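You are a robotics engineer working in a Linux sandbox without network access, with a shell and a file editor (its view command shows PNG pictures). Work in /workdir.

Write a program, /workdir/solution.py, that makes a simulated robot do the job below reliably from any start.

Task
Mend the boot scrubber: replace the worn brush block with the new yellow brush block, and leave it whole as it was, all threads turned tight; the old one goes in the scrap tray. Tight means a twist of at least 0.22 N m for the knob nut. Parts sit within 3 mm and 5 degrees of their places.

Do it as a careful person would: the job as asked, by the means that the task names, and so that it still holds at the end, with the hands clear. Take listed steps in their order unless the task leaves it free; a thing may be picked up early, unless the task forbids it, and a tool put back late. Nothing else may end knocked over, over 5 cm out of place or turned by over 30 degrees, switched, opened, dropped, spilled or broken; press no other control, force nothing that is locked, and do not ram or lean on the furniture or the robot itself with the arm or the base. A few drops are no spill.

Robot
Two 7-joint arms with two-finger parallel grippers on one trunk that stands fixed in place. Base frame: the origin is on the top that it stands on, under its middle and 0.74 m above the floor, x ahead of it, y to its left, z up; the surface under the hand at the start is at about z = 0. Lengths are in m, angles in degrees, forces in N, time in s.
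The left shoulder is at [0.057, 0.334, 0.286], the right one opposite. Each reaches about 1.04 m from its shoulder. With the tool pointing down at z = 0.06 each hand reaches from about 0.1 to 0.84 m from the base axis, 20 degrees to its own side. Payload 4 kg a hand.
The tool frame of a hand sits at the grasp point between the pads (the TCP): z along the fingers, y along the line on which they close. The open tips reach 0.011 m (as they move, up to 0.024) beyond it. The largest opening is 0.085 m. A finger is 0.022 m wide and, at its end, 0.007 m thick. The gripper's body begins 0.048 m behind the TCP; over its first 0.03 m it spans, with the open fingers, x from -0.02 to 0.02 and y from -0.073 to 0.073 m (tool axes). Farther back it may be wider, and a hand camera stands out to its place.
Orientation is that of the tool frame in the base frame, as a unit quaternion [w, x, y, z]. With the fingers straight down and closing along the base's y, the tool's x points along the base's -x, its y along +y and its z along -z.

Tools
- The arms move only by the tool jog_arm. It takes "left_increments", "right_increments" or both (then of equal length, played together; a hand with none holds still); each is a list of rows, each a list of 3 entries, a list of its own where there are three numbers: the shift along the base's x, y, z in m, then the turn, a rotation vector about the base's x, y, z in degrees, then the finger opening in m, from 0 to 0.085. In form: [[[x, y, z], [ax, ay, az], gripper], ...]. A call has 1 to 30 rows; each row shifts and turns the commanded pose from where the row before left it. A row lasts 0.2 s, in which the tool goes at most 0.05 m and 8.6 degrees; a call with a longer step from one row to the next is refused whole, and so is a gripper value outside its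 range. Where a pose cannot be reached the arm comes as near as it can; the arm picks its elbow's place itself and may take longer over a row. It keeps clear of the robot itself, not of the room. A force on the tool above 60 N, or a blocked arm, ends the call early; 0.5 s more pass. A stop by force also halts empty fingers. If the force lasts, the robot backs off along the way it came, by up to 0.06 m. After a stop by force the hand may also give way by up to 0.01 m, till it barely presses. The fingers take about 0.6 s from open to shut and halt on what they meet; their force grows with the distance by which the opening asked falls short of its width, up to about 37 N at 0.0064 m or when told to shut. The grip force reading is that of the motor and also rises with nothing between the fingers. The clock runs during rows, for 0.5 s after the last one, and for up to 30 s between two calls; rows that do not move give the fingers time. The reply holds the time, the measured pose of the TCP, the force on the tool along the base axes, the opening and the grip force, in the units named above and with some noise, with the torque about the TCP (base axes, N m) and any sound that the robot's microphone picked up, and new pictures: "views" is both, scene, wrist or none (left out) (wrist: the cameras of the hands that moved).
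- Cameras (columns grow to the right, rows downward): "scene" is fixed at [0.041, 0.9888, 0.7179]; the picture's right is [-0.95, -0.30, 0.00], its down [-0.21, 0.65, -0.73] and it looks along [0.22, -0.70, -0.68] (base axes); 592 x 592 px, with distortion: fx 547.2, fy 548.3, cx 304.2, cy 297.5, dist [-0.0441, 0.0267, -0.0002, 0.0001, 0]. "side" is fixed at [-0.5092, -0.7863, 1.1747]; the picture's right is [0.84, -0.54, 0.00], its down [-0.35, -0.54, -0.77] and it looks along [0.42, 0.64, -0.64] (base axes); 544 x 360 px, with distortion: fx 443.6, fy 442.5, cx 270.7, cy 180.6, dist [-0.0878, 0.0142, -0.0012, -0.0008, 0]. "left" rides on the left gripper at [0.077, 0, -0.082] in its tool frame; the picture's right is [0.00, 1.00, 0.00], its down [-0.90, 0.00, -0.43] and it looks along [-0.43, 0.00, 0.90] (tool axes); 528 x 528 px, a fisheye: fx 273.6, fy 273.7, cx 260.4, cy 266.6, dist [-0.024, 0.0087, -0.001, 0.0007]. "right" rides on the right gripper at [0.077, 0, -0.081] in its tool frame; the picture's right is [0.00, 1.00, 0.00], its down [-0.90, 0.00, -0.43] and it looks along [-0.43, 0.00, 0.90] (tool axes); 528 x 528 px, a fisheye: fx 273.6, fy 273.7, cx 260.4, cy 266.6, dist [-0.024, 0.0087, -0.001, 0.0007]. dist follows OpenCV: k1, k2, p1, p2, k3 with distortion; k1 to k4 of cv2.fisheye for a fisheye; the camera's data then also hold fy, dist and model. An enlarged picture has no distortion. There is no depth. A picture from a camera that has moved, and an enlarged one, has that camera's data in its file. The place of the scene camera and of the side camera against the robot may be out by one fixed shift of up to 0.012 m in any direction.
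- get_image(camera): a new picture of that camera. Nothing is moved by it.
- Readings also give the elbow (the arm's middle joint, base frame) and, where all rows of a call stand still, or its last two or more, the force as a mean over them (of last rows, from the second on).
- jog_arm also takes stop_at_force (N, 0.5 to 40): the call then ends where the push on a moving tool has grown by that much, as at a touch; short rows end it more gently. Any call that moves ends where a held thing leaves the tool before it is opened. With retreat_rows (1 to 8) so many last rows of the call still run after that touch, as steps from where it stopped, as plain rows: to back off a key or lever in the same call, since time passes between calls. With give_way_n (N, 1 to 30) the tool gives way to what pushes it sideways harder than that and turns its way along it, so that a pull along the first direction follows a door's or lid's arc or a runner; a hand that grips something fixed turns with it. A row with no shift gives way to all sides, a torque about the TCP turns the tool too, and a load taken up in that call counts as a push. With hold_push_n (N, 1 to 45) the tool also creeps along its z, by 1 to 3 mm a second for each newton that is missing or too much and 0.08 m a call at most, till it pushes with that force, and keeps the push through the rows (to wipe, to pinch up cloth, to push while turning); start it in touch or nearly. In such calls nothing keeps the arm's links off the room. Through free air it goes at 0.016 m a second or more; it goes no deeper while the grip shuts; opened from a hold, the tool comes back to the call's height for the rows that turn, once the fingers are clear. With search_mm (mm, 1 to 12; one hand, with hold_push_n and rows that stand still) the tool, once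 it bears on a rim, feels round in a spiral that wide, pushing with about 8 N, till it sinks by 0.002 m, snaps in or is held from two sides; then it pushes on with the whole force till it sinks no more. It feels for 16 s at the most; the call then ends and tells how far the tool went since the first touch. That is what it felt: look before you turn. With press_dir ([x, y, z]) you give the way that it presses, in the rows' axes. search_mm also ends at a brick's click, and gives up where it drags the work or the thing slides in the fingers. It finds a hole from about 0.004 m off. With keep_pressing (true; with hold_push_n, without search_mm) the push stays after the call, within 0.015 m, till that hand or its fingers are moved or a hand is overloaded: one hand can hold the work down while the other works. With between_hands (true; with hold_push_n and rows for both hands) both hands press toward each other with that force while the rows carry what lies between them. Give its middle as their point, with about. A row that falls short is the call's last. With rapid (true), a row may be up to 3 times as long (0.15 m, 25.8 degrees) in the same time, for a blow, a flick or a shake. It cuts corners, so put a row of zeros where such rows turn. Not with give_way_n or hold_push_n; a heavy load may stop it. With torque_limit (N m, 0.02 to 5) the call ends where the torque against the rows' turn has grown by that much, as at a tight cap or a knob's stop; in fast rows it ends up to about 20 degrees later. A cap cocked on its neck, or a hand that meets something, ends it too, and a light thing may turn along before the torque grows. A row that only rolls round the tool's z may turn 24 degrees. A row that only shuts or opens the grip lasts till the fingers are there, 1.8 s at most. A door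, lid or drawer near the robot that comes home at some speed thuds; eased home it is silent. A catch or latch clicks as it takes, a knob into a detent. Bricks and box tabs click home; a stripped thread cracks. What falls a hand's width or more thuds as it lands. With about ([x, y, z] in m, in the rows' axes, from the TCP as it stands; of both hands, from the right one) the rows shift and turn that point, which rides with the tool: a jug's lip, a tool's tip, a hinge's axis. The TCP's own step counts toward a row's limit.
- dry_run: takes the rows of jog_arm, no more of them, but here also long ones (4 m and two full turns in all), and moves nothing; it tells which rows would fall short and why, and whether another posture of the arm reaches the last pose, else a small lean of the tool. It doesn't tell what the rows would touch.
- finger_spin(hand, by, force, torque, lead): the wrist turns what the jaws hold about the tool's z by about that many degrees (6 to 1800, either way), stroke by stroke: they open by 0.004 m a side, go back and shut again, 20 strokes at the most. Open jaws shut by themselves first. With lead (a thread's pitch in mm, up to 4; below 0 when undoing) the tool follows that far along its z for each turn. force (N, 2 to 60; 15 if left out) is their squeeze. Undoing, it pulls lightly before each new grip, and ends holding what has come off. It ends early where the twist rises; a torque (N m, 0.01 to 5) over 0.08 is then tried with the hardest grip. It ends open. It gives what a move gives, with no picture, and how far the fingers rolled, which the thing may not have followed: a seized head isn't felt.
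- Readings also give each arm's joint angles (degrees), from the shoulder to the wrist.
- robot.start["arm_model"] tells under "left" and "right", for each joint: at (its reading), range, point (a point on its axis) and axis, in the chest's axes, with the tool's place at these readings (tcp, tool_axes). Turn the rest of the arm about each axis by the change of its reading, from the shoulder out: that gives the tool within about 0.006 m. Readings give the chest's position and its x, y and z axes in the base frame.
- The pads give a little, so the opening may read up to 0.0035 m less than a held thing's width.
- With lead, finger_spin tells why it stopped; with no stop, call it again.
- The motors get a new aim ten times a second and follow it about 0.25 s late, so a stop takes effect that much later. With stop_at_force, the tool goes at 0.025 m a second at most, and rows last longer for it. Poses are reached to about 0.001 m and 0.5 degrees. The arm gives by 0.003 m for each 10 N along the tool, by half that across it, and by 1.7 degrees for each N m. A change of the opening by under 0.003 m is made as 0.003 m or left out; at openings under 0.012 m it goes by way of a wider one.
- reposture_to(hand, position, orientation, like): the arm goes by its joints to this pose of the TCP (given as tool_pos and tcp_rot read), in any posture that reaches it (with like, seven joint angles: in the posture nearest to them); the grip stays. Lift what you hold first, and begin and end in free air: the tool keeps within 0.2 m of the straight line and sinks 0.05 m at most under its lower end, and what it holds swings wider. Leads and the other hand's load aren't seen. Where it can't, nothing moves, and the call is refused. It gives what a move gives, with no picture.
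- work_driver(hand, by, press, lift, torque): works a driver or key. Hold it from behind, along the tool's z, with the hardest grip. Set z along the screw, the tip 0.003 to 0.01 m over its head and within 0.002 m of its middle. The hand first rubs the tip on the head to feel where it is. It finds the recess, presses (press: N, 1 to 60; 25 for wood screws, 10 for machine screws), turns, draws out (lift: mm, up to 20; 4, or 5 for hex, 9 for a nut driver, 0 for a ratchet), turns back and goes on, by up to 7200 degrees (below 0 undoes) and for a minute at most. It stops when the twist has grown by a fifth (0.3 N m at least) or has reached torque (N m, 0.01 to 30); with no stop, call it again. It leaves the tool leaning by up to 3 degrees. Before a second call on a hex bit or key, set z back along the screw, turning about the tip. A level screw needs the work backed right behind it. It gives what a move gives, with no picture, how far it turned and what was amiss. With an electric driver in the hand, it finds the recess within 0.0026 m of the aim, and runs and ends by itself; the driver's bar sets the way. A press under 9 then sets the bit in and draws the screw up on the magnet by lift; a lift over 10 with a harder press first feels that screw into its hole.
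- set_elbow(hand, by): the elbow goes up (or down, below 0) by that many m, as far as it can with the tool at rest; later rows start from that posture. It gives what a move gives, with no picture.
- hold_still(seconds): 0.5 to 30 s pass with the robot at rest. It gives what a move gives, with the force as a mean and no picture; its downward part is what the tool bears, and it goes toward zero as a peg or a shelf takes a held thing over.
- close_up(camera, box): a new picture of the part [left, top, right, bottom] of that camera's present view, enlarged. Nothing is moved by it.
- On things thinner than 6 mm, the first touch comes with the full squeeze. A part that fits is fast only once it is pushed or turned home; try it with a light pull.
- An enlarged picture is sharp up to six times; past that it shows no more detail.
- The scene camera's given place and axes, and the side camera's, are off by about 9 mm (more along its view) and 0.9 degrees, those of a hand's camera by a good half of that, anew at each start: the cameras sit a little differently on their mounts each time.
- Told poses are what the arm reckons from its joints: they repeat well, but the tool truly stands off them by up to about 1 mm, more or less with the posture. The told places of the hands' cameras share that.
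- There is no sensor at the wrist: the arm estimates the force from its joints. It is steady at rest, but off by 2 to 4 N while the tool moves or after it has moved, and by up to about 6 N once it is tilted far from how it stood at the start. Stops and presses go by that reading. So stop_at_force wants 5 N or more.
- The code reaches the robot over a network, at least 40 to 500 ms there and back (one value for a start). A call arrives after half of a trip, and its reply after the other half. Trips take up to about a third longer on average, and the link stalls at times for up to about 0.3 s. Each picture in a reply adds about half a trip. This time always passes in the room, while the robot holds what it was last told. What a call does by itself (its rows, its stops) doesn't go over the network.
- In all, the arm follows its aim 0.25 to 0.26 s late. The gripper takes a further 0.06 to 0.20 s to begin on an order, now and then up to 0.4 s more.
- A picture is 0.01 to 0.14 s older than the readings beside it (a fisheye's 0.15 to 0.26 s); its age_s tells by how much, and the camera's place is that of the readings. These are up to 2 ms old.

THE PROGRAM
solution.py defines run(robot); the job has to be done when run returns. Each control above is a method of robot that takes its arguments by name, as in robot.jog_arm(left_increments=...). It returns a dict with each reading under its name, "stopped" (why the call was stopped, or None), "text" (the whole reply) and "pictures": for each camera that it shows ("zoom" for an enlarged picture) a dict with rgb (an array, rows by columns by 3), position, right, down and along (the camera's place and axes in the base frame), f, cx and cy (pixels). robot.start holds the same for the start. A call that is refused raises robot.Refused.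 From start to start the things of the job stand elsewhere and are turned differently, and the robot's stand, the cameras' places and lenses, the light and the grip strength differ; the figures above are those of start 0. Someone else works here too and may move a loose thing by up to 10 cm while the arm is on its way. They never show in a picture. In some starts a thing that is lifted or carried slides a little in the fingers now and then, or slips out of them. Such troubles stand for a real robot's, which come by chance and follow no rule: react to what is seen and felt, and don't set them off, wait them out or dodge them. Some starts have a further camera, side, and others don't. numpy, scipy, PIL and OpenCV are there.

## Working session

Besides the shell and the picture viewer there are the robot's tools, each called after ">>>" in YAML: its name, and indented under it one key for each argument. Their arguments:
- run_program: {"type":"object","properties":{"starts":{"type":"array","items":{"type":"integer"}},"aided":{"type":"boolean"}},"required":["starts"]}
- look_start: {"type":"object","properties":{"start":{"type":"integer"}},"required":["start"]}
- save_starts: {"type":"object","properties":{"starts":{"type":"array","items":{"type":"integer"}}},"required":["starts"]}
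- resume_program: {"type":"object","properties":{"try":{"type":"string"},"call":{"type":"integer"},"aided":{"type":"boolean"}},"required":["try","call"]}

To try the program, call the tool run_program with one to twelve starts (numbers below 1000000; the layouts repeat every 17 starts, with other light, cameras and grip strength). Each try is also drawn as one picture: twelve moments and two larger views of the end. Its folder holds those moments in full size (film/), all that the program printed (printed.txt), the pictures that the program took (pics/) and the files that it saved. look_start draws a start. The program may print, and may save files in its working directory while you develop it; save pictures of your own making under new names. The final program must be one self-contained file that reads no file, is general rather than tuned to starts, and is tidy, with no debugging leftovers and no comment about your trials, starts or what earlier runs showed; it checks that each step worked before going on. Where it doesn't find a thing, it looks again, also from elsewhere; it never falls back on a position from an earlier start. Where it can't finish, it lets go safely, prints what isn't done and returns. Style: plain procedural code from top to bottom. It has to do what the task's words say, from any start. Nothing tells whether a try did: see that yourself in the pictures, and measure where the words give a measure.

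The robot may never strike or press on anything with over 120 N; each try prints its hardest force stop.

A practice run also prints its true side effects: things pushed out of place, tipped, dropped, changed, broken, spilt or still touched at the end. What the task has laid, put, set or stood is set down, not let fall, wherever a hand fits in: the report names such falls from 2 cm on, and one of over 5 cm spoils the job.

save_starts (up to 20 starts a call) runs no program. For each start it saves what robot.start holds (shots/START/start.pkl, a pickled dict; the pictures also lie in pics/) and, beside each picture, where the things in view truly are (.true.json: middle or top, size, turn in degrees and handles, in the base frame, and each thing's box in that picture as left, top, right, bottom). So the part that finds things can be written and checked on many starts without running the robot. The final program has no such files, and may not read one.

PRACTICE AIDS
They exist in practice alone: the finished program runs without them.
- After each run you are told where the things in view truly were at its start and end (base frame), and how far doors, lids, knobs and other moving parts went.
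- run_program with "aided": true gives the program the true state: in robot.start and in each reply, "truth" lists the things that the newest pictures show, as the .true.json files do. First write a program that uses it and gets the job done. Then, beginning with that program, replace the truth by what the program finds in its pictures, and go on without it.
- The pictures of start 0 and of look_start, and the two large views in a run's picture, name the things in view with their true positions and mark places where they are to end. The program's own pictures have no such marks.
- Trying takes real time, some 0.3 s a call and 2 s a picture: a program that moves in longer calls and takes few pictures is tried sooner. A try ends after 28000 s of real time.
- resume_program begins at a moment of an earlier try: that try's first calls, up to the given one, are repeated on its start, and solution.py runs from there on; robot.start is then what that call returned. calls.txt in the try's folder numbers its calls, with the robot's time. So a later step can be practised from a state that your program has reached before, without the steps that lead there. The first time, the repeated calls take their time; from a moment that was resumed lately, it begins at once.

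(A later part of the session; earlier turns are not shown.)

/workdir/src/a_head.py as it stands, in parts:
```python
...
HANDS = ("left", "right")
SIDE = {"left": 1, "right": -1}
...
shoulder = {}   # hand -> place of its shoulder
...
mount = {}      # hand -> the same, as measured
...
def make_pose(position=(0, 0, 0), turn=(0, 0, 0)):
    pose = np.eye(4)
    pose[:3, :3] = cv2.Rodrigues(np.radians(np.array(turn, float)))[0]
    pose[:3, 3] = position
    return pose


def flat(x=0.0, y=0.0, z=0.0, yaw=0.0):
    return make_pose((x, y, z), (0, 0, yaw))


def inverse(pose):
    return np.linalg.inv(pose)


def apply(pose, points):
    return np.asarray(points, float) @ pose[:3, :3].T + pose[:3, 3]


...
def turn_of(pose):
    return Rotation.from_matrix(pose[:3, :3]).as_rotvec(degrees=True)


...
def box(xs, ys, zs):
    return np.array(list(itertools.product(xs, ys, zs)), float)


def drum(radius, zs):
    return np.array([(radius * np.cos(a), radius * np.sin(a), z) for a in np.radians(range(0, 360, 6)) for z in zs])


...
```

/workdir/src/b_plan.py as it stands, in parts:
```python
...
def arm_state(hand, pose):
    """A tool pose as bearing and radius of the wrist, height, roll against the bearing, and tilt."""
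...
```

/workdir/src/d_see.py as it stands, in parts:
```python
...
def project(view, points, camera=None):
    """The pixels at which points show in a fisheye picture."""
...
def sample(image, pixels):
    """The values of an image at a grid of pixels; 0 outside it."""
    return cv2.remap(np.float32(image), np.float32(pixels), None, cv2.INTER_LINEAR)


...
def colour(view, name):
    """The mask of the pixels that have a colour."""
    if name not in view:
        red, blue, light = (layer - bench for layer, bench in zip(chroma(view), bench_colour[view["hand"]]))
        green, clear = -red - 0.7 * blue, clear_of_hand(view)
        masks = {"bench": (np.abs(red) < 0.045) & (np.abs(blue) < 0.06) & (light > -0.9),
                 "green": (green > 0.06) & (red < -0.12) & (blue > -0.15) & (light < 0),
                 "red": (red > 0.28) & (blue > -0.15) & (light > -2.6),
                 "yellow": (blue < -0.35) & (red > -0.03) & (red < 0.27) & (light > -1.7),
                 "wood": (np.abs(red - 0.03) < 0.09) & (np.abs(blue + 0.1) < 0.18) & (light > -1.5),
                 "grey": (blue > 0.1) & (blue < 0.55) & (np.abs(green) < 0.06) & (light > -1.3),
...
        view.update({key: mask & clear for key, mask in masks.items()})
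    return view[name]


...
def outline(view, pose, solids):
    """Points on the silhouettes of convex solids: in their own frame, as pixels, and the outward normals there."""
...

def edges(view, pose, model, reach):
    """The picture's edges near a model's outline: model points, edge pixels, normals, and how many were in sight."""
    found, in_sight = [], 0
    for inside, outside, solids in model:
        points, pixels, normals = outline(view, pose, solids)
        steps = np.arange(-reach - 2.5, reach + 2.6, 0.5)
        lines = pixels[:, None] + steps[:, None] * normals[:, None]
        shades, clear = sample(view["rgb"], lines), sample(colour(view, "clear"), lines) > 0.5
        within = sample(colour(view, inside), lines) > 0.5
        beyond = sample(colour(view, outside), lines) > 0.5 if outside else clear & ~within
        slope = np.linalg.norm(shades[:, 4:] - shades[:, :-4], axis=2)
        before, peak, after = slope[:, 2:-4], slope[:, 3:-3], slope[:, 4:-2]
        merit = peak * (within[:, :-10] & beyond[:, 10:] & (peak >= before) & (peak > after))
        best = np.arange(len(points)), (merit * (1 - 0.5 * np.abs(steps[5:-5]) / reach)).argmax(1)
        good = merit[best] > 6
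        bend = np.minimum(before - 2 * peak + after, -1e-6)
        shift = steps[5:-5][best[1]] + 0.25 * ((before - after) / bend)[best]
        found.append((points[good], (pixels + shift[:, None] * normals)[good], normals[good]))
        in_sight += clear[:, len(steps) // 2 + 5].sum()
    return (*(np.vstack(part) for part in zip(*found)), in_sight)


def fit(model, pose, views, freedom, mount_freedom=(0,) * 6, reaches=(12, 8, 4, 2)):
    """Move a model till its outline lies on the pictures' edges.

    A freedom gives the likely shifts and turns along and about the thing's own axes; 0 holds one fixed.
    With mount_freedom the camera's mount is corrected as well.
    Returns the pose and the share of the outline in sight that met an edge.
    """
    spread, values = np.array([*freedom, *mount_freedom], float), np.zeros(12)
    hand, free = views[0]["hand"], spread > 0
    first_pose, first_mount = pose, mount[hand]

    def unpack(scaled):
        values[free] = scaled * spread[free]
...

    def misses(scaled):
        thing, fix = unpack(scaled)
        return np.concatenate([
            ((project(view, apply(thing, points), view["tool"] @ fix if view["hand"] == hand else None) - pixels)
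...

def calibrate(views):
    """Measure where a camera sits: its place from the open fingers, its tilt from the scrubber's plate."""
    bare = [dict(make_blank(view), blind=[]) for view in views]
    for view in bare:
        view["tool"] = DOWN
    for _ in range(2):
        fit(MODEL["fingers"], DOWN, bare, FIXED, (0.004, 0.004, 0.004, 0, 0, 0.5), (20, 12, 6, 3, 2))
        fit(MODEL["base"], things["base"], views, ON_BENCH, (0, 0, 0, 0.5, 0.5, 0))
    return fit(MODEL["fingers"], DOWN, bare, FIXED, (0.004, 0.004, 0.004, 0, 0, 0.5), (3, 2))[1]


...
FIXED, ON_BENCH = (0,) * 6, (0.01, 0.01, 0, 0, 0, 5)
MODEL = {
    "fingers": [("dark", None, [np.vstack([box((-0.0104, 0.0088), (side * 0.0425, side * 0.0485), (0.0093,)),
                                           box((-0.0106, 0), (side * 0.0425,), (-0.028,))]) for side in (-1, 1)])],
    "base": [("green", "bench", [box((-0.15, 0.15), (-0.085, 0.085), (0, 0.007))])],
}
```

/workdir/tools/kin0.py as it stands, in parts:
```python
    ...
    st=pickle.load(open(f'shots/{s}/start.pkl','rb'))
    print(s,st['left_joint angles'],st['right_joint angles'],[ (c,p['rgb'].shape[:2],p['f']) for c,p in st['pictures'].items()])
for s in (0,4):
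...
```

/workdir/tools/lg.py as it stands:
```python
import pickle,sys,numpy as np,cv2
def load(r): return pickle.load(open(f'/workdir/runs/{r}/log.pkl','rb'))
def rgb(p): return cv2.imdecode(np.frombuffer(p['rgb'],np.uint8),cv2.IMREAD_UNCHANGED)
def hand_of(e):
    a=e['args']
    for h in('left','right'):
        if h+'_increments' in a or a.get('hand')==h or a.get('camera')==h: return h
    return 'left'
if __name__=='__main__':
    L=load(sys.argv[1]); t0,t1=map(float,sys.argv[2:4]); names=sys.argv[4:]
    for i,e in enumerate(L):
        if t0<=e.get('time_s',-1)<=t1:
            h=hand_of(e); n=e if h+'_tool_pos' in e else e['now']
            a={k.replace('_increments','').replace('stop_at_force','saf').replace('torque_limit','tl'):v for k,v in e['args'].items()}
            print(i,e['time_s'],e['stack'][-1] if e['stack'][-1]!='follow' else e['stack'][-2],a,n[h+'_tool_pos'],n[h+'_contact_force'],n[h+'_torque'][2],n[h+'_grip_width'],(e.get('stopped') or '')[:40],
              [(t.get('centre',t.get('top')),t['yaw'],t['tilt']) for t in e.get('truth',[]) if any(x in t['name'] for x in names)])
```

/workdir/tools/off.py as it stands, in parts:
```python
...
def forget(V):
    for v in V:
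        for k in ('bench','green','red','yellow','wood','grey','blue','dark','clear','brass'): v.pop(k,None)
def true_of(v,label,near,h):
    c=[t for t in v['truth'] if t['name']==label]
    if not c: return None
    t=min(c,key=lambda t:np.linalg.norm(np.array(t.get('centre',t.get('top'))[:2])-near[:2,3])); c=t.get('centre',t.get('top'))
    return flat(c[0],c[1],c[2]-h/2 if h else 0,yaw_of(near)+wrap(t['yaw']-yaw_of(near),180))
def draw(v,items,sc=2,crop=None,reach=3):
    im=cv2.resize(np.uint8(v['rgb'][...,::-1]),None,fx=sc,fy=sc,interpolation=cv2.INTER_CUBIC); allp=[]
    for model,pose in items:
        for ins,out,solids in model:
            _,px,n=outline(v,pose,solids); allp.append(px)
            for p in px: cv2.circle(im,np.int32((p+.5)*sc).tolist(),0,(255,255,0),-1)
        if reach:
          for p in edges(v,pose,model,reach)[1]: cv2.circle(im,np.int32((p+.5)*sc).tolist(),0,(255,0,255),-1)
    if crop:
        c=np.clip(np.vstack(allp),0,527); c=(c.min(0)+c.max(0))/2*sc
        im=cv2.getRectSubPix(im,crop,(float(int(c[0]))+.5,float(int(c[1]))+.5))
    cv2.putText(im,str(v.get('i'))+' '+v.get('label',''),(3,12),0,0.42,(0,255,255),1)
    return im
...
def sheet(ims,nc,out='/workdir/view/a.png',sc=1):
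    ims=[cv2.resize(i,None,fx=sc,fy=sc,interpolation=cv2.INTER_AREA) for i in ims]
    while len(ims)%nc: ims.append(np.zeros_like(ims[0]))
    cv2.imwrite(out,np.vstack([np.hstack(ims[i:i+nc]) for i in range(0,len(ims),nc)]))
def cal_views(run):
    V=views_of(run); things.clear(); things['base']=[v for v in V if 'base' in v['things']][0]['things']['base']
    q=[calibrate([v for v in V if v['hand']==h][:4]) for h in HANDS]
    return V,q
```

View /workdir/view/a.png

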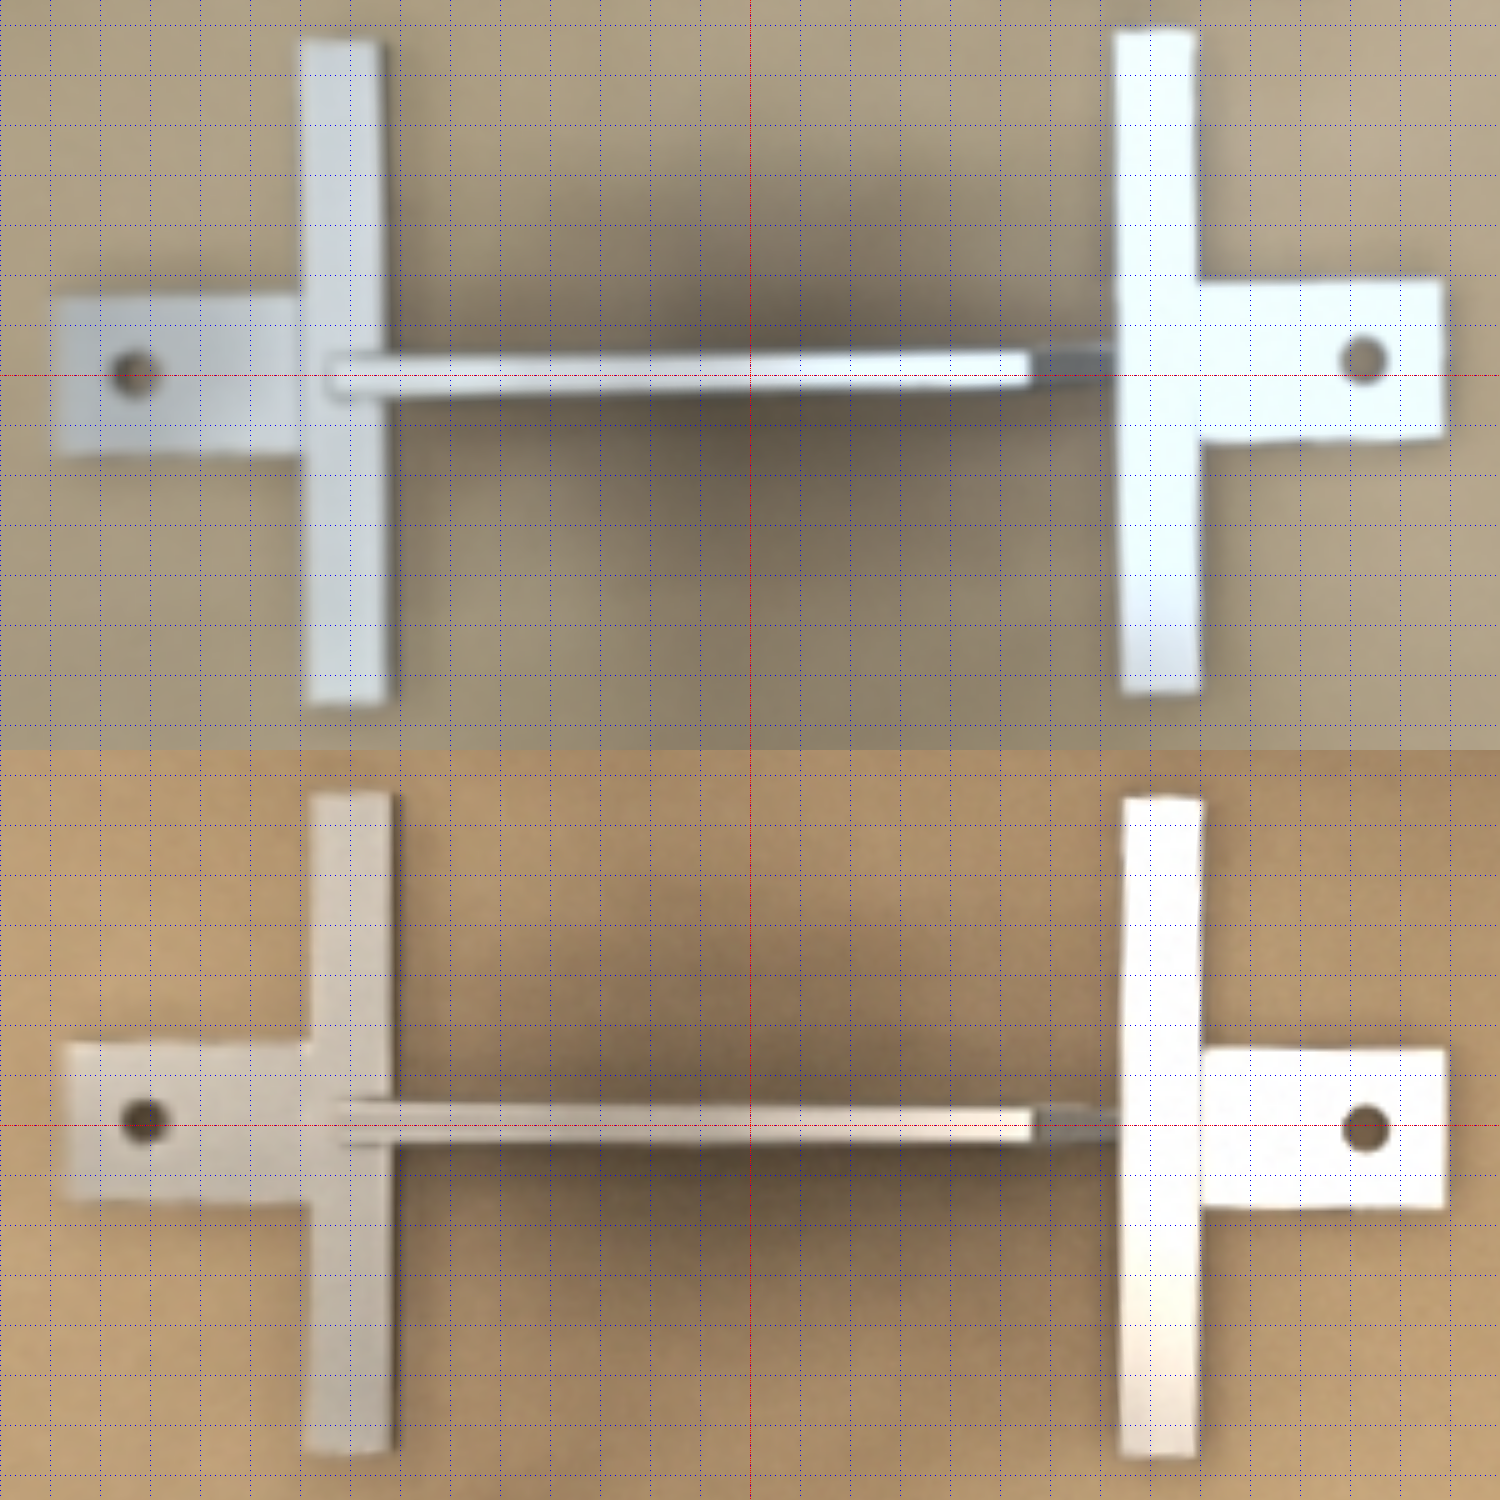

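```bash
cd /workdir && python3 - <<'EOF'
p='/workdir/src/d_see.py'; s=open(p).read()
s=s.replace('''(0, 0.007))])],
}''','''(0, 0.007))])],
    "tray": [("grey", "bench", [box((-0.12, 0.12), (-0.07, 0.07), (0, 0.035))])],
    "nut": [("red", None, [drum(0.0165, (0.018, 0.032))])],
    "frame": [("grey", None, [box((end * 0.073, end * 0.089), (-0.066, 0.066), (0, 0.004)) for end in (-1, 1)]
               + [box((end * 0.089, end * 0.138), (-0.016, 0.016), (0, 0.004)) for end in (-1, 1)]
               + [np.vstack([box((-0.073, 0.073), (-0.004, 0.004), (0, 0.02)),
                             box((-0.0585, 0.0585), (-0.004, 0.004), (0.046,))])])],
    "bristles": [("yellow", None, [np.vstack([box((-0.067, 0.067), (-0.021, 0.021), (0.018,)),
                                              box((-0.069, 0.069), (-0.023, 0.023), (0.043,))])])],
    "wood": [("wood", "green", [box((-0.09, 0.09), (-0.025, 0.025), (0, 0.018))])],
}''')
open(p,'w').write(s)
EOF
sed -i 's/.tolist(),0,(255,255,0),-1)/.tolist(),1,(255,255,0),-1)/; s/.tolist(),0,(255,0,255),-1)/.tolist(),1,(255,0,255),-1)/' tools/off.py
cat > /tmp/t.py <<'EOF'
exec(open('/workdir/tools/off.py').read())
ims=[]
for s in (18,30):
    V,q=cal_views(f'007_start{s}')
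    def g(l,k=0): return [v for v in V if v['label']==l][k]
    for l,k,name,lab,m,H,fr,sc in (('high new block',0,'new block','yellow brush block','bristles',.044,ON_BENCH,2),('low new block',0,'new block','yellow brush block','bristles',.044,ON_BENCH,1.2),('held near new block',0,'new block','yellow brush block','wood',.044,(.005,.002,.004,.3,3,.5),1),('low first nut',0,'first nut','knob nut','nut',.032,(.01,.01,0,0,0,0),4),('held hover second nut',1,'second nut','knob nut','nut',.032,(.005,.002,.004,0,0,0),4)):
        v=g(l,k); near=v['tool']@inverse(v['held'][v['hand']][1]) if 'held' in l else v['things'][name]
        t=true_of(v,lab,near,H); p,q=fit(MODEL[m],t,[v],fr); d=inverse(t)@p
        print(s,l,round(q,2),d[:3,3]*1000,turn_of(d)); ims.append(draw(v,[(MODEL[m],p)],sc,(320 if 'nut' not in l else 400,480)))
cv2.imwrite('/workdir/view/a.png',np.vstack([np.hstack(ims[:5]),np.hstack(ims[5:])]))
EOF
python3 /tmp/t.py
```

```text
18 high new block 0.2 [-2.15  0.11  0.  ] [ 0.    0.   -2.95]
18 low new block 0.34 [-2.22 -2.67  0.  ] [0.   0.   0.24]
18 held near new block 0.37 [-0.27 -0.08  0.83] [0.01 0.74 0.08]
18 low first nut 0.98 [0.46 0.25 0.  ] [0. 0. 0.]
18 held hover second nut 0.85 [ 0.36 -3.75 -3.7 ] [0. 0. 0.]
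30 high new block 0.37 [-6.48  0.78  0.  ] [ 0.    0.   -0.25]
30 low new block 0.27 [-0.12 -2.81  0.  ] [0.   0.   0.05]
30 held near new block 0.38 [0.06 0.81 0.6 ] [-0.    0.55 -0.42]
30 low first nut 0.98 [0.08 0.86 0.  ] [0. 0. 0.]
30 held hover second nut 0.99 [-0.39 -0.26  0.05] [0. 0. 0.]
```

View /workdir/view/a.png

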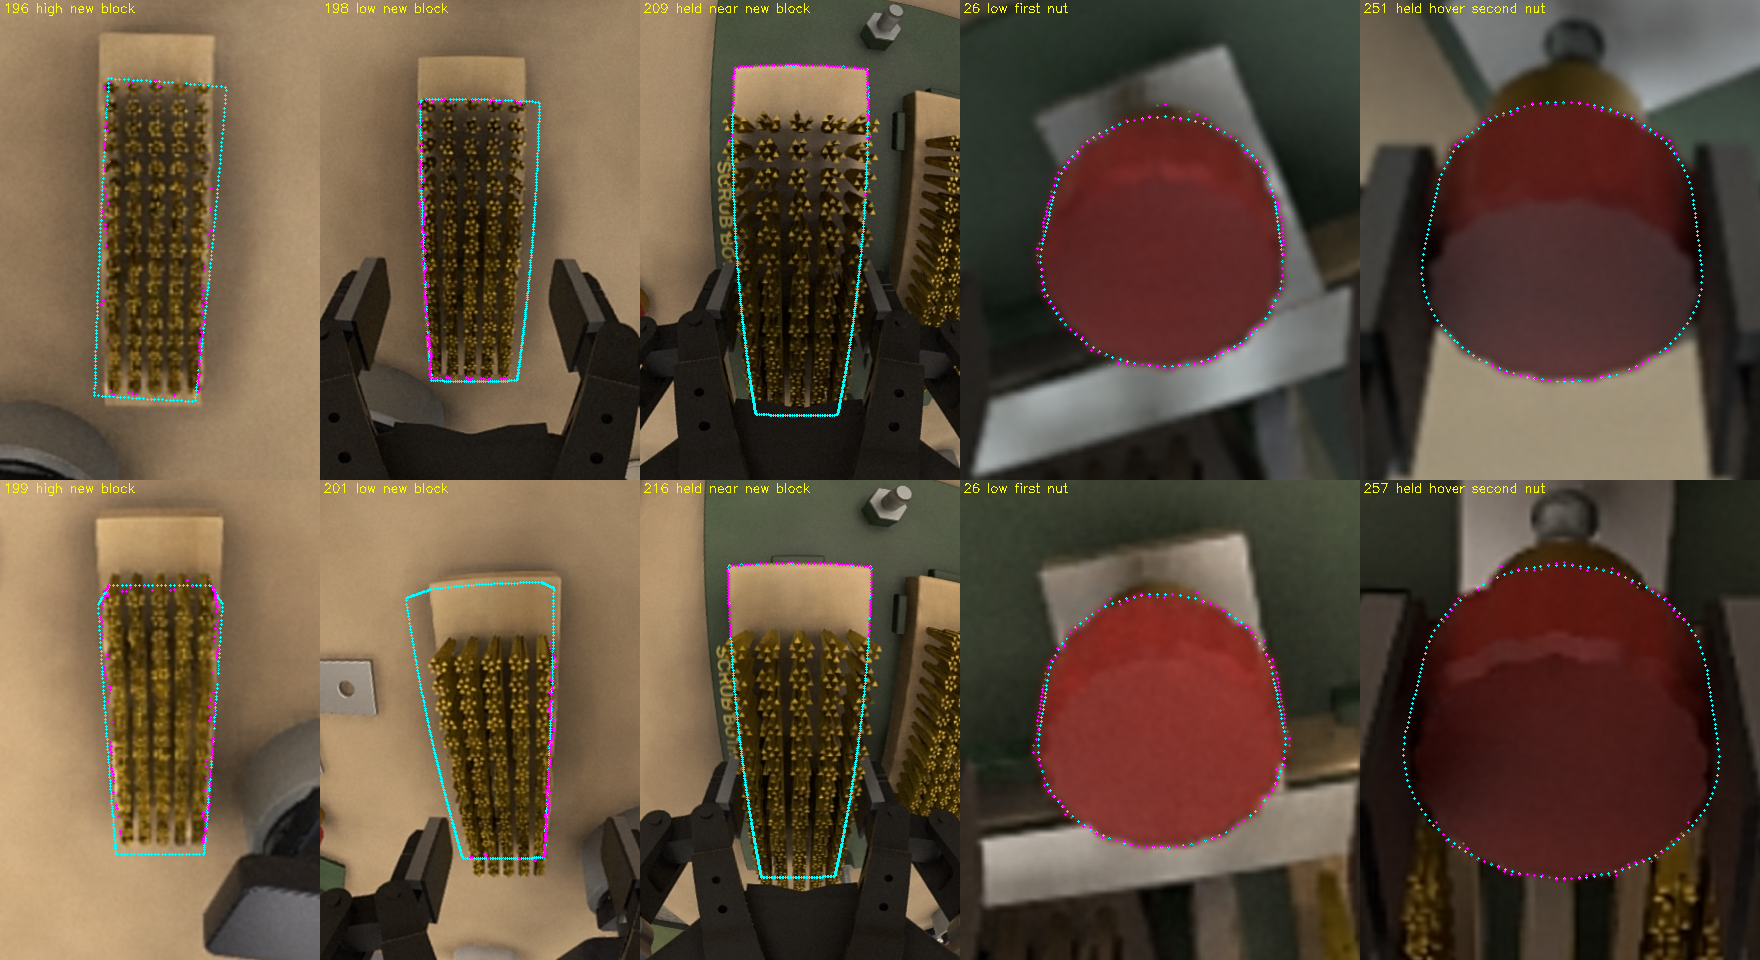

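```bash
cd /workdir && python3 - <<'EOF'
import sys; sys.path.insert(0,'/workdir/tools')
from lg import *
for r in ('007_start17','007_start28'):
  L=load(r); print(r)
  for e in L[-5:]:
    if e['call']=='jog_arm': h=hand_of(e); print(e['time_s'],e['stack'][-2],e['args'],e[h+'_tool_pos'],e[h+'_joint angles'],e[h+'_elbow'],e['stopped'],[x[:300] for x in e['extra']])
    else: print(e['label'],e['aim']['left'][:3,3].round(3))
import collections
C=collections.Counter()
import re
for s in (17,18,22,24,25,28,30,32):
  for e in load(f'007_start{s}'):
    for x in e['extra']: C[re.sub(r'[-\d.]+','#',x)[:170]]+=1
for k,v in C.most_common(): print(v,k)
EOF
```

```text
007_start17
high worn block [0.215 0.216 0.174]
404.8 over {'left_increments': 3} [0.2146, 0.2164, 0.0924] [175.1, -54.0, 92.3, 142.1, 57.6, 72.9, -36.2] [0.397, 0.3469, 0.538] None []
low worn block [0.215 0.216 0.086]
405.8 over {'left_increments': 1} [0.217, 0.2154, 0.0885] [175.2, -55.4, 92.0, 142.4, 59.1, 73.5, -37.6] [0.4031, 0.3469, 0.53] None []
406.6 lower {'left_increments': 16, 'stop_at_force': 6} [0.217, 0.2155, 0.0887] [175.2, -55.4, 92.0, 142.4, 59.1, 73.5, -37.6] [0.4031, 0.3469, 0.53] None ['left hand out of reach, approached as far as the arm can: row 1 (row 1: joint 1 at its end (1 is at the shoulder); short by 0.004 m and 1.0 degrees)']
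007_start28
521.9 put {'left_increments': 4} [0.3095, 0.6507, 0.0958] [91.4, -54.3, 136.0, 87.1, 16.9, 75.1, -46.7] [0.0839, 0.6689, 0.5349] None []
523.2 put {'left_increments': 3} [0.3097, 0.6504, 0.1654] [90.6, -48.2, 133.9, 83.9, 13.2, 83.3, -46.3] [0.079, 0.641, 0.5701] None []
after worn block [0.31  0.651 0.166]
530.7 travel {'left_increments': 30} [0.2293, 0.3173, 0.1851] [120.4, -29.8, 106.1, 126.3, 16.7, 71.4, -38.9] [0.1749, 0.4989, 0.6539] None []
536.8 travel {'left_increments': 30} [0.1981, 0.1793, 0.1855] [175.2, -44.9, 91.0, 122.7, 33.4, 84.0, -42.1] [0.352, 0.3429, 0.588] None ['left hand out of reach, approached as far as the arm can: row 27 (row 27: joint 1 at its end (1 is at the shoulder); short by 0.004 m and 2.0 degrees)']
435 taken
26 stopped in row # (left hand): the force on the tool changed by as much as was asked; the commanded pose now lies on the row's line, as far along as the tool got
20 stopped in row # (left hand): the torque grew by the amount asked; the commanded pose is now the measured one
15 stopped in row # (right hand): the force on the tool changed by as much as was asked; the commanded pose now lies on the row's line, as far along as the tool got
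4 stopped in row # (right hand): the torque grew by the amount asked; the commanded pose is now the measured one
2 left hand out of reach, approached as far as the arm can: row # (row #: joint # at its end (# is at the shoulder); short by # m and # degrees)
```

```bash
cd /workdir && python3 - <<'EOF'
exec(open('/workdir/tools/off.py').read())
for h in HANDS: shoulder[h]=np.array([0.06,0.33*SIDE[h],0.2858])
for s in (17,28):
  print(s)
  for e in load(f'007_start{s}'):
    if 'pics' in e and hand_of(e)=='left' and e['label'].split()[0] in('high','round','after') or (e.get('label','').startswith('held lifted') and 'pics' in e and hand_of(e)=='left'):
        print('  %-24s'%e['label'],arm_state('left',e['aim']['left'])[[0,1,3,5]].round(2),np.round(e['now']['left_joint angles']).astype(int),e['now']['left_elbow'][2])
for s in (18,22,24,25,30,32):
  L=load(f'007_start{s}')
  for h in HANDS:
    J=np.array([e[h+'_joint angles']+e[h+'_elbow'] for e in L[5:] if h+'_elbow' in e]); print(s,h,J.min(0)[[0,1,2,4,6]].round(),J.max(0)[[0,1,2,4,6]].round(),J[:,9].min())
print(pickle.load(open('/workdir/shots/3/start.pkl','rb'))['arm_model']['left']['range'])
EOF
```

```text
17
  high second nut          [-50.63   0.3   -0.03  -0.  ] [ 22   9 -33 119   6  54  -7] 0.702
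  round second nut         [ -50.63    0.3  -105.03   -0.  ] [  8  42 -62 131  60  44  43] 0.601
  round second nut         [-50.63   0.3  104.97   0.  ] [ 64  26  18 132 -18  25 -86] 0.664
  held lifted second nut   [-50.63   0.3  104.97   0.  ] [ 82  24  42 131 -28  34 -74] 0.6698
  after second nut         [-52.43   0.49  36.78   0.  ] [ 66  33  22  90 -14  60 -24] 0.6391
  high worn block          [-51.67   0.25 -39.27 -15.  ] [157 -15  96 134  26  60  13] 0.6941
28
  high first nut           [ 34.75   0.3    0.01 -22.  ] [-35   9   0 123   0  70   0] 0.702
  round first nut          [ 11.11   0.26 -36.36 -22.  ] [-15  28  -4 140  27  34  11] 0.659
  round first nut          [ 58.38   0.26  36.38 -22.  ] [-54  27   6 140 -28  34  -9] 0.6599
  held lifted first nut    [ 58.38   0.26  36.38 -22.  ] [-45  24  17 140 -29  41  -6] 0.6701
  after first nut          [ 41.4    0.33  73.36 -22.  ] [-26  18  20 122 -34  54 -47] 0.685
  high second nut          [-26.56   0.27  -0.01  -0.  ] [ 12   4 -15 124   1  53  -1] 0.706
  round second nut         [ -26.56    0.27 -105.01   -0.  ] [ -8  31 -45 136  48  30  54] 0.6471
  round second nut         [-26.56   0.27 104.99   0.  ] [ 41  24  18 137 -20  22 -84] 0.6712
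  held lifted second nut   [-26.56   0.27 104.99   0.  ] [ 48  18  26 136 -17  29 -86] 0.6838
  after second nut         [-38.93   0.33  72.36   0.  ] [ 51  14  15 119  -5  48 -67] 0.6942
  high worn block          [-37.69   0.28 -28.9  -30.  ] [160 -31 105 132  33  77 -13] 0.651
  held lifted worn block   [-37.69   0.28 -28.9  -30.  ] [168 -46 112 137  48  71 -31] 0.58
  after worn block         [ 62.26   0.54  27.74 -30.  ] [ 91 -48 134  84  13  83 -46] 0.5701
18 left [-63.   2. -63. -68. -84.] [110.  68.  95.  57. 161.] 0.4379
18 right [-66.   1. -43.  -3. -81.] [73. 47. 41. 38.  3.] 0.575
22 left [-55.   2. -72. -67. -78.] [ 91.  69. 110.  65. 127.] 0.4359
22 right [-110.    2.  -62.  -52. -113.] [58. 72. 57. 57. 82.] 0.4189
24 left [ -49.  -17.  -70.  -52. -110.] [104.  59.  84.  64.  86.] 0.5043
24 right [-63.  -2. -41.  -1. -28.] [62. 59. 37. 37.  5.] 0.5079
25 left [ -49.   -6.  -72.  -90. -102.] [104.  81. 130.  65. 115.] 0.3441
25 right [-139.  -14. -131.  -50. -170.] [117.  85.  62.  80.  43.] 0.328
30 left [-46.   2. -61. -82. -70.] [ 90.  84. 109.  56. 160.] 0.3269
30 right [ -79.    2.  -67.  -54. -115.] [96. 68. 62. 62. 81.] 0.4508
32 left [-50.   2. -44.  -1.  -8.] [21. 39. 27. 16.  2.] 0.6161
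32 right [-65.   2. -85. -46. -89.] [106.  78.  74.  59.  71.] 0.3769
[[-175.0, 175.0], [-126.0, 126.0], [-175.0, 175.0], [2.0, 145.0], [-175.0, 175.0], [-117.0, 117.0], [-175.0, 175.0]]
```

```bash
cd /workdir && python3 - <<'EOF'
p='/workdir/src/d_see.py'; s=open(p).read()
s=s.replace('''"blue": blue > 0.5, "dark": light < -0.35, "clear": True}
        view.update({key: mask & clear for key, mask in masks.items()})''','''"brass": (blue < -0.22) & (red > -0.03) & (red < 0.4) & (light > -2.4),
                 "dark": light < -0.45, "clear": True}
        masks["yellow"] = cv2.morphologyEx(cv2.medianBlur(np.uint8(masks["yellow"]), 3), cv2.MORPH_CLOSE,
                                           cv2.getStructuringElement(cv2.MORPH_ELLIPSE, (17, 17))) > 0
        view.update({key: mask & clear for key, mask in masks.items()})''').replace('(blue < 0.55)','(blue < 0.42)')
a=s.index('def edges'); b=s.index('def calibrate')
s=s[:a]+'''def edges(view, pose, model, reach):
    """The picture's edges near a model's outline: model points, edge pixels, normals; and all normals in sight."""
    found = []
    for inside, outside, solids in model:
        points, pixels, normals = outline(view, pose, solids)
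        steps = np.arange(-reach - 2.5, reach + 2.6, 0.5)
        lines = pixels[:, None] + steps[:, None] * normals[:, None]
        clear, within = (sample(colour(view, name), lines) > 0.5 for name in ("clear", inside))
        beyond = sample(colour(view, outside), lines) > 0.5 if outside else clear & ~within
        if inside == "yellow":  # Bristles have no sharp edge of their own.
            shades = sample(cv2.GaussianBlur(100.0 * colour(view, inside), (0, 0), 1.5), lines)[..., None]
        else:
            shades = sample(view["rgb"], lines)
        slope = np.linalg.norm(shades[:, 4:] - shades[:, :-4], axis=2)
        before, peak, after = slope[:, 2:-4], slope[:, 3:-3], slope[:, 4:-2]
        merit = peak * (within[:, :-10] & beyond[:, 10:] & (peak >= before) & (peak > after))
        best = np.arange(len(points)), (merit * (1 - 0.5 * np.abs(steps[5:-5]) / reach)).argmax(1)
        good = merit[best] > 6
        bend = np.minimum(before - 2 * peak + after, -1e-6)
        shift = steps[5:-5][best[1]] + 0.25 * ((before - after) / bend)[best]
        found.append((points[good], (pixels + shift[:, None] * normals)[good], normals[good],
                      normals[clear[:, len(steps) // 2 + 5]]))
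    return [np.vstack(part) for part in zip(*found)]


def fit(model, pose, views, freedom, mount_freedom=(0,) * 6, reaches=(12, 8, 4, 2)):
    """Move a model till its outline lies on the pictures' edges.

    A freedom gives the likely shifts and turns along and about the thing's own axes; 0 holds one fixed.
    With mount_freedom the camera's mount is corrected as well. Returns the pose and the share of the
    outline in sight that met an edge, for the direction in which that share is least.
    """
    spread, values = np.array([*freedom, *mount_freedom], float), np.zeros(12)
    hand, free = views[0]["hand"], spread > 0
    first_pose, first_mount = pose, mount[hand]

    def unpack(scaled):
        values[free] = scaled * spread[free]
        return first_pose @ make_pose(values[:3], values[3:6]), make_pose(values[6:9], values[9:]) @ first_mount

    def misses(scaled):
        thing, camera = unpack(scaled)
        return np.concatenate([
            ((project(view, apply(thing, points), view["tool"] @ camera if view["hand"] == hand else None) - pixels)
             * normals).sum(1) for view, (points, pixels, normals, _) in zip(views, matches)])

    scaled = np.zeros(free.sum())
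    for reach in reaches:
        matches = [edges(view, pose, model, reach) for view in views]
        scaled = least_squares(lambda x: np.concatenate([misses(x), 0.5 * x]), scaled,
                               loss="soft_l1" if reach > 5 else "cauchy", f_scale=0.5, max_nfev=15).x
        pose, mount[hand] = unpack(scaled)
    met = np.vstack([match[2] for match in matches])[np.abs(misses(scaled)) < 1.5]
    in_sight = np.vstack([match[3] for match in matches])
    return pose, np.linalg.eigvals(inverse(in_sight.T @ in_sight + 2 * np.eye(2)) @ met.T @ met).real.min()


'''+s[b:]
s=s.replace('''"nut": [("red", None, [drum(0.0165, (0.018, 0.032))])],''','''"nut": [("red", None, [drum(0.0165, (0.018, 0.032))]), ("brass", None, [drum(0.0105, (0, 0.018))])],''')
s=s.replace('box((-0.067, 0.067), (-0.021, 0.021), (0.018,))','box((-0.067, 0.067), (-0.019, 0.019), (0.018,))').replace('box((-0.069, 0.069), (-0.023, 0.023), (0.043,))','box((-0.068, 0.068), (-0.0205, 0.0205), (0.043,))')
open(p,'w').write(s)
EOF
cat > /tmp/t.py <<'EOF'
exec(open('/workdir/tools/off.py').read())
ims=[]; R=[]
for s in (18,22,24,25,30):
    V,q=cal_views(f'007_start{s}')
    for v in V:
        l=v['label']
        if 'nut' not in l: continue
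        name=' '.join(l.split()[-2:])
        if l.startswith('held') and ('hover' in l or 'gripped' in l):
            near=v['tool']@inverse(v['held'][v['hand']][1]); near=flat(*near[:3,3],np.degrees(np.arctan2(v['tool'][0,1],-v['tool'][1,1])))
            t=true_of(v,'knob nut',near,.032); tilt=min([x for x in v['truth'] if 'nut' in x['name']],key=lambda x:np.linalg.norm(x['centre'][:2]-near[:2,3]))['tilt']
            p,q=max((fit(MODEL['nut'],t@flat(z=.025)@make_pose(turn=(0,a,0))@flat(z=-.025),[v],(.005,.001,.004,0,10,0)) for a in (0,)),key=lambda r:r[1]); d=inverse(t)@p@flat(z=.016)
            print(s,'%-24s'%l,round(q,2),(d[:3,3]*1000-[0,0,16]).round(1),turn_of(d)[1].round(1),'true tilt',tilt)
            if 'hover' in l and len(ims)<15 : ims.append(draw(v,[(MODEL['nut'],p)],3,(300,360)))
        forget([v])
sheet(ims,5)
EOF
python3 /tmp/t.py
```

```text
18 held hover first nut     0.25 [-0.9  0.9 -0.9] 1.1 true tilt 0
18 held hover second nut    0.25 [-0.9  0.5 -1.1] -0.3 true tilt 0
18 held gripped second nut  0.26 [ 1.3  0.  -0.6] -0.0 true tilt 0
18 held hover second nut    0.15 [ 0.7 -3.7 -3.6] -2.1 true tilt 7
18 held gripped first nut   0.41 [-1.1 -0.1  1.3] -0.2 true tilt 0
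22 held hover first nut     0.26 [-1.6 -1.  -2.1] 1.0 true tilt 0
22 held hover second nut    0.24 [ 0.4  1.1 -0.9] -0.0 true tilt 0
22 held gripped second nut  0.24 [ 0.2  0.7 -0.8] -0.1 true tilt 0
22 held hover second nut    0.22 [-1.1  1.4 -1.5] 0.3 true tilt 0
22 held gripped first nut   0.25 [-1.6 -0.3 -1.7] 0.7 true tilt 0
22 held hover first nut     0.23 [-2.4  0.2 -1.4] 1.8 true tilt 0
24 held hover first nut     0.2 [-1.   0.6 -0.8] 1.3 true tilt 1
24 held hover second nut    0.2 [-0.8  0.3 -1.2] 0.5 true tilt 0
24 held gripped second nut  0.21 [-0.6 -0.5 -1.1] 0.7 true tilt 0
24 held hover second nut    0.19 [-0.7  0.5 -0.6] 0.3 true tilt 0
24 held gripped first nut   0.22 [-0.  -0.  -0.5] -0.0 true tilt 0
24 held hover first nut     0.21 [ 0.   0.5 -0.7] -0.2 true tilt 0
25 held hover first nut     0.22 [-0.8 -0.8 -1.4] 2.1 true tilt 0
25 held hover second nut    0.24 [-0.6  0.  -1.1] 0.9 true tilt 1
25 held gripped second nut  0.24 [-0.6 -0.2 -0.4] 0.8 true tilt 0
25 held hover second nut    0.25 [-1.  -0.7 -0.9] 1.2 true tilt 0
25 held gripped first nut   0.21 [-0.1 -1.4 -0.9] 0.8 true tilt 0
25 held hover first nut     0.24 [ 0.9  3.8 -5.3] 12.6 true tilt 54
30 held hover first nut     0.23 [ 0.3  0.5 -0.6] 1.2 true tilt 0
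30 held hover second nut    0.22 [-0.1 -0.1 -0.8] 0.8 true tilt 0
30 held gripped second nut  0.21 [-0.1  0.4 -0.3] 0.5 true tilt 0
30 held hover second nut    0.23 [ 0.2  0.2 -0.2] 0.7 true tilt 0
30 held gripped first nut   0.23 [ 0.4  0.3 -0.8] 0.4 true tilt 0
30 held hover first nut     0.24 [-0.3 -0.1 -0.2] 0.2 true tilt 0
```

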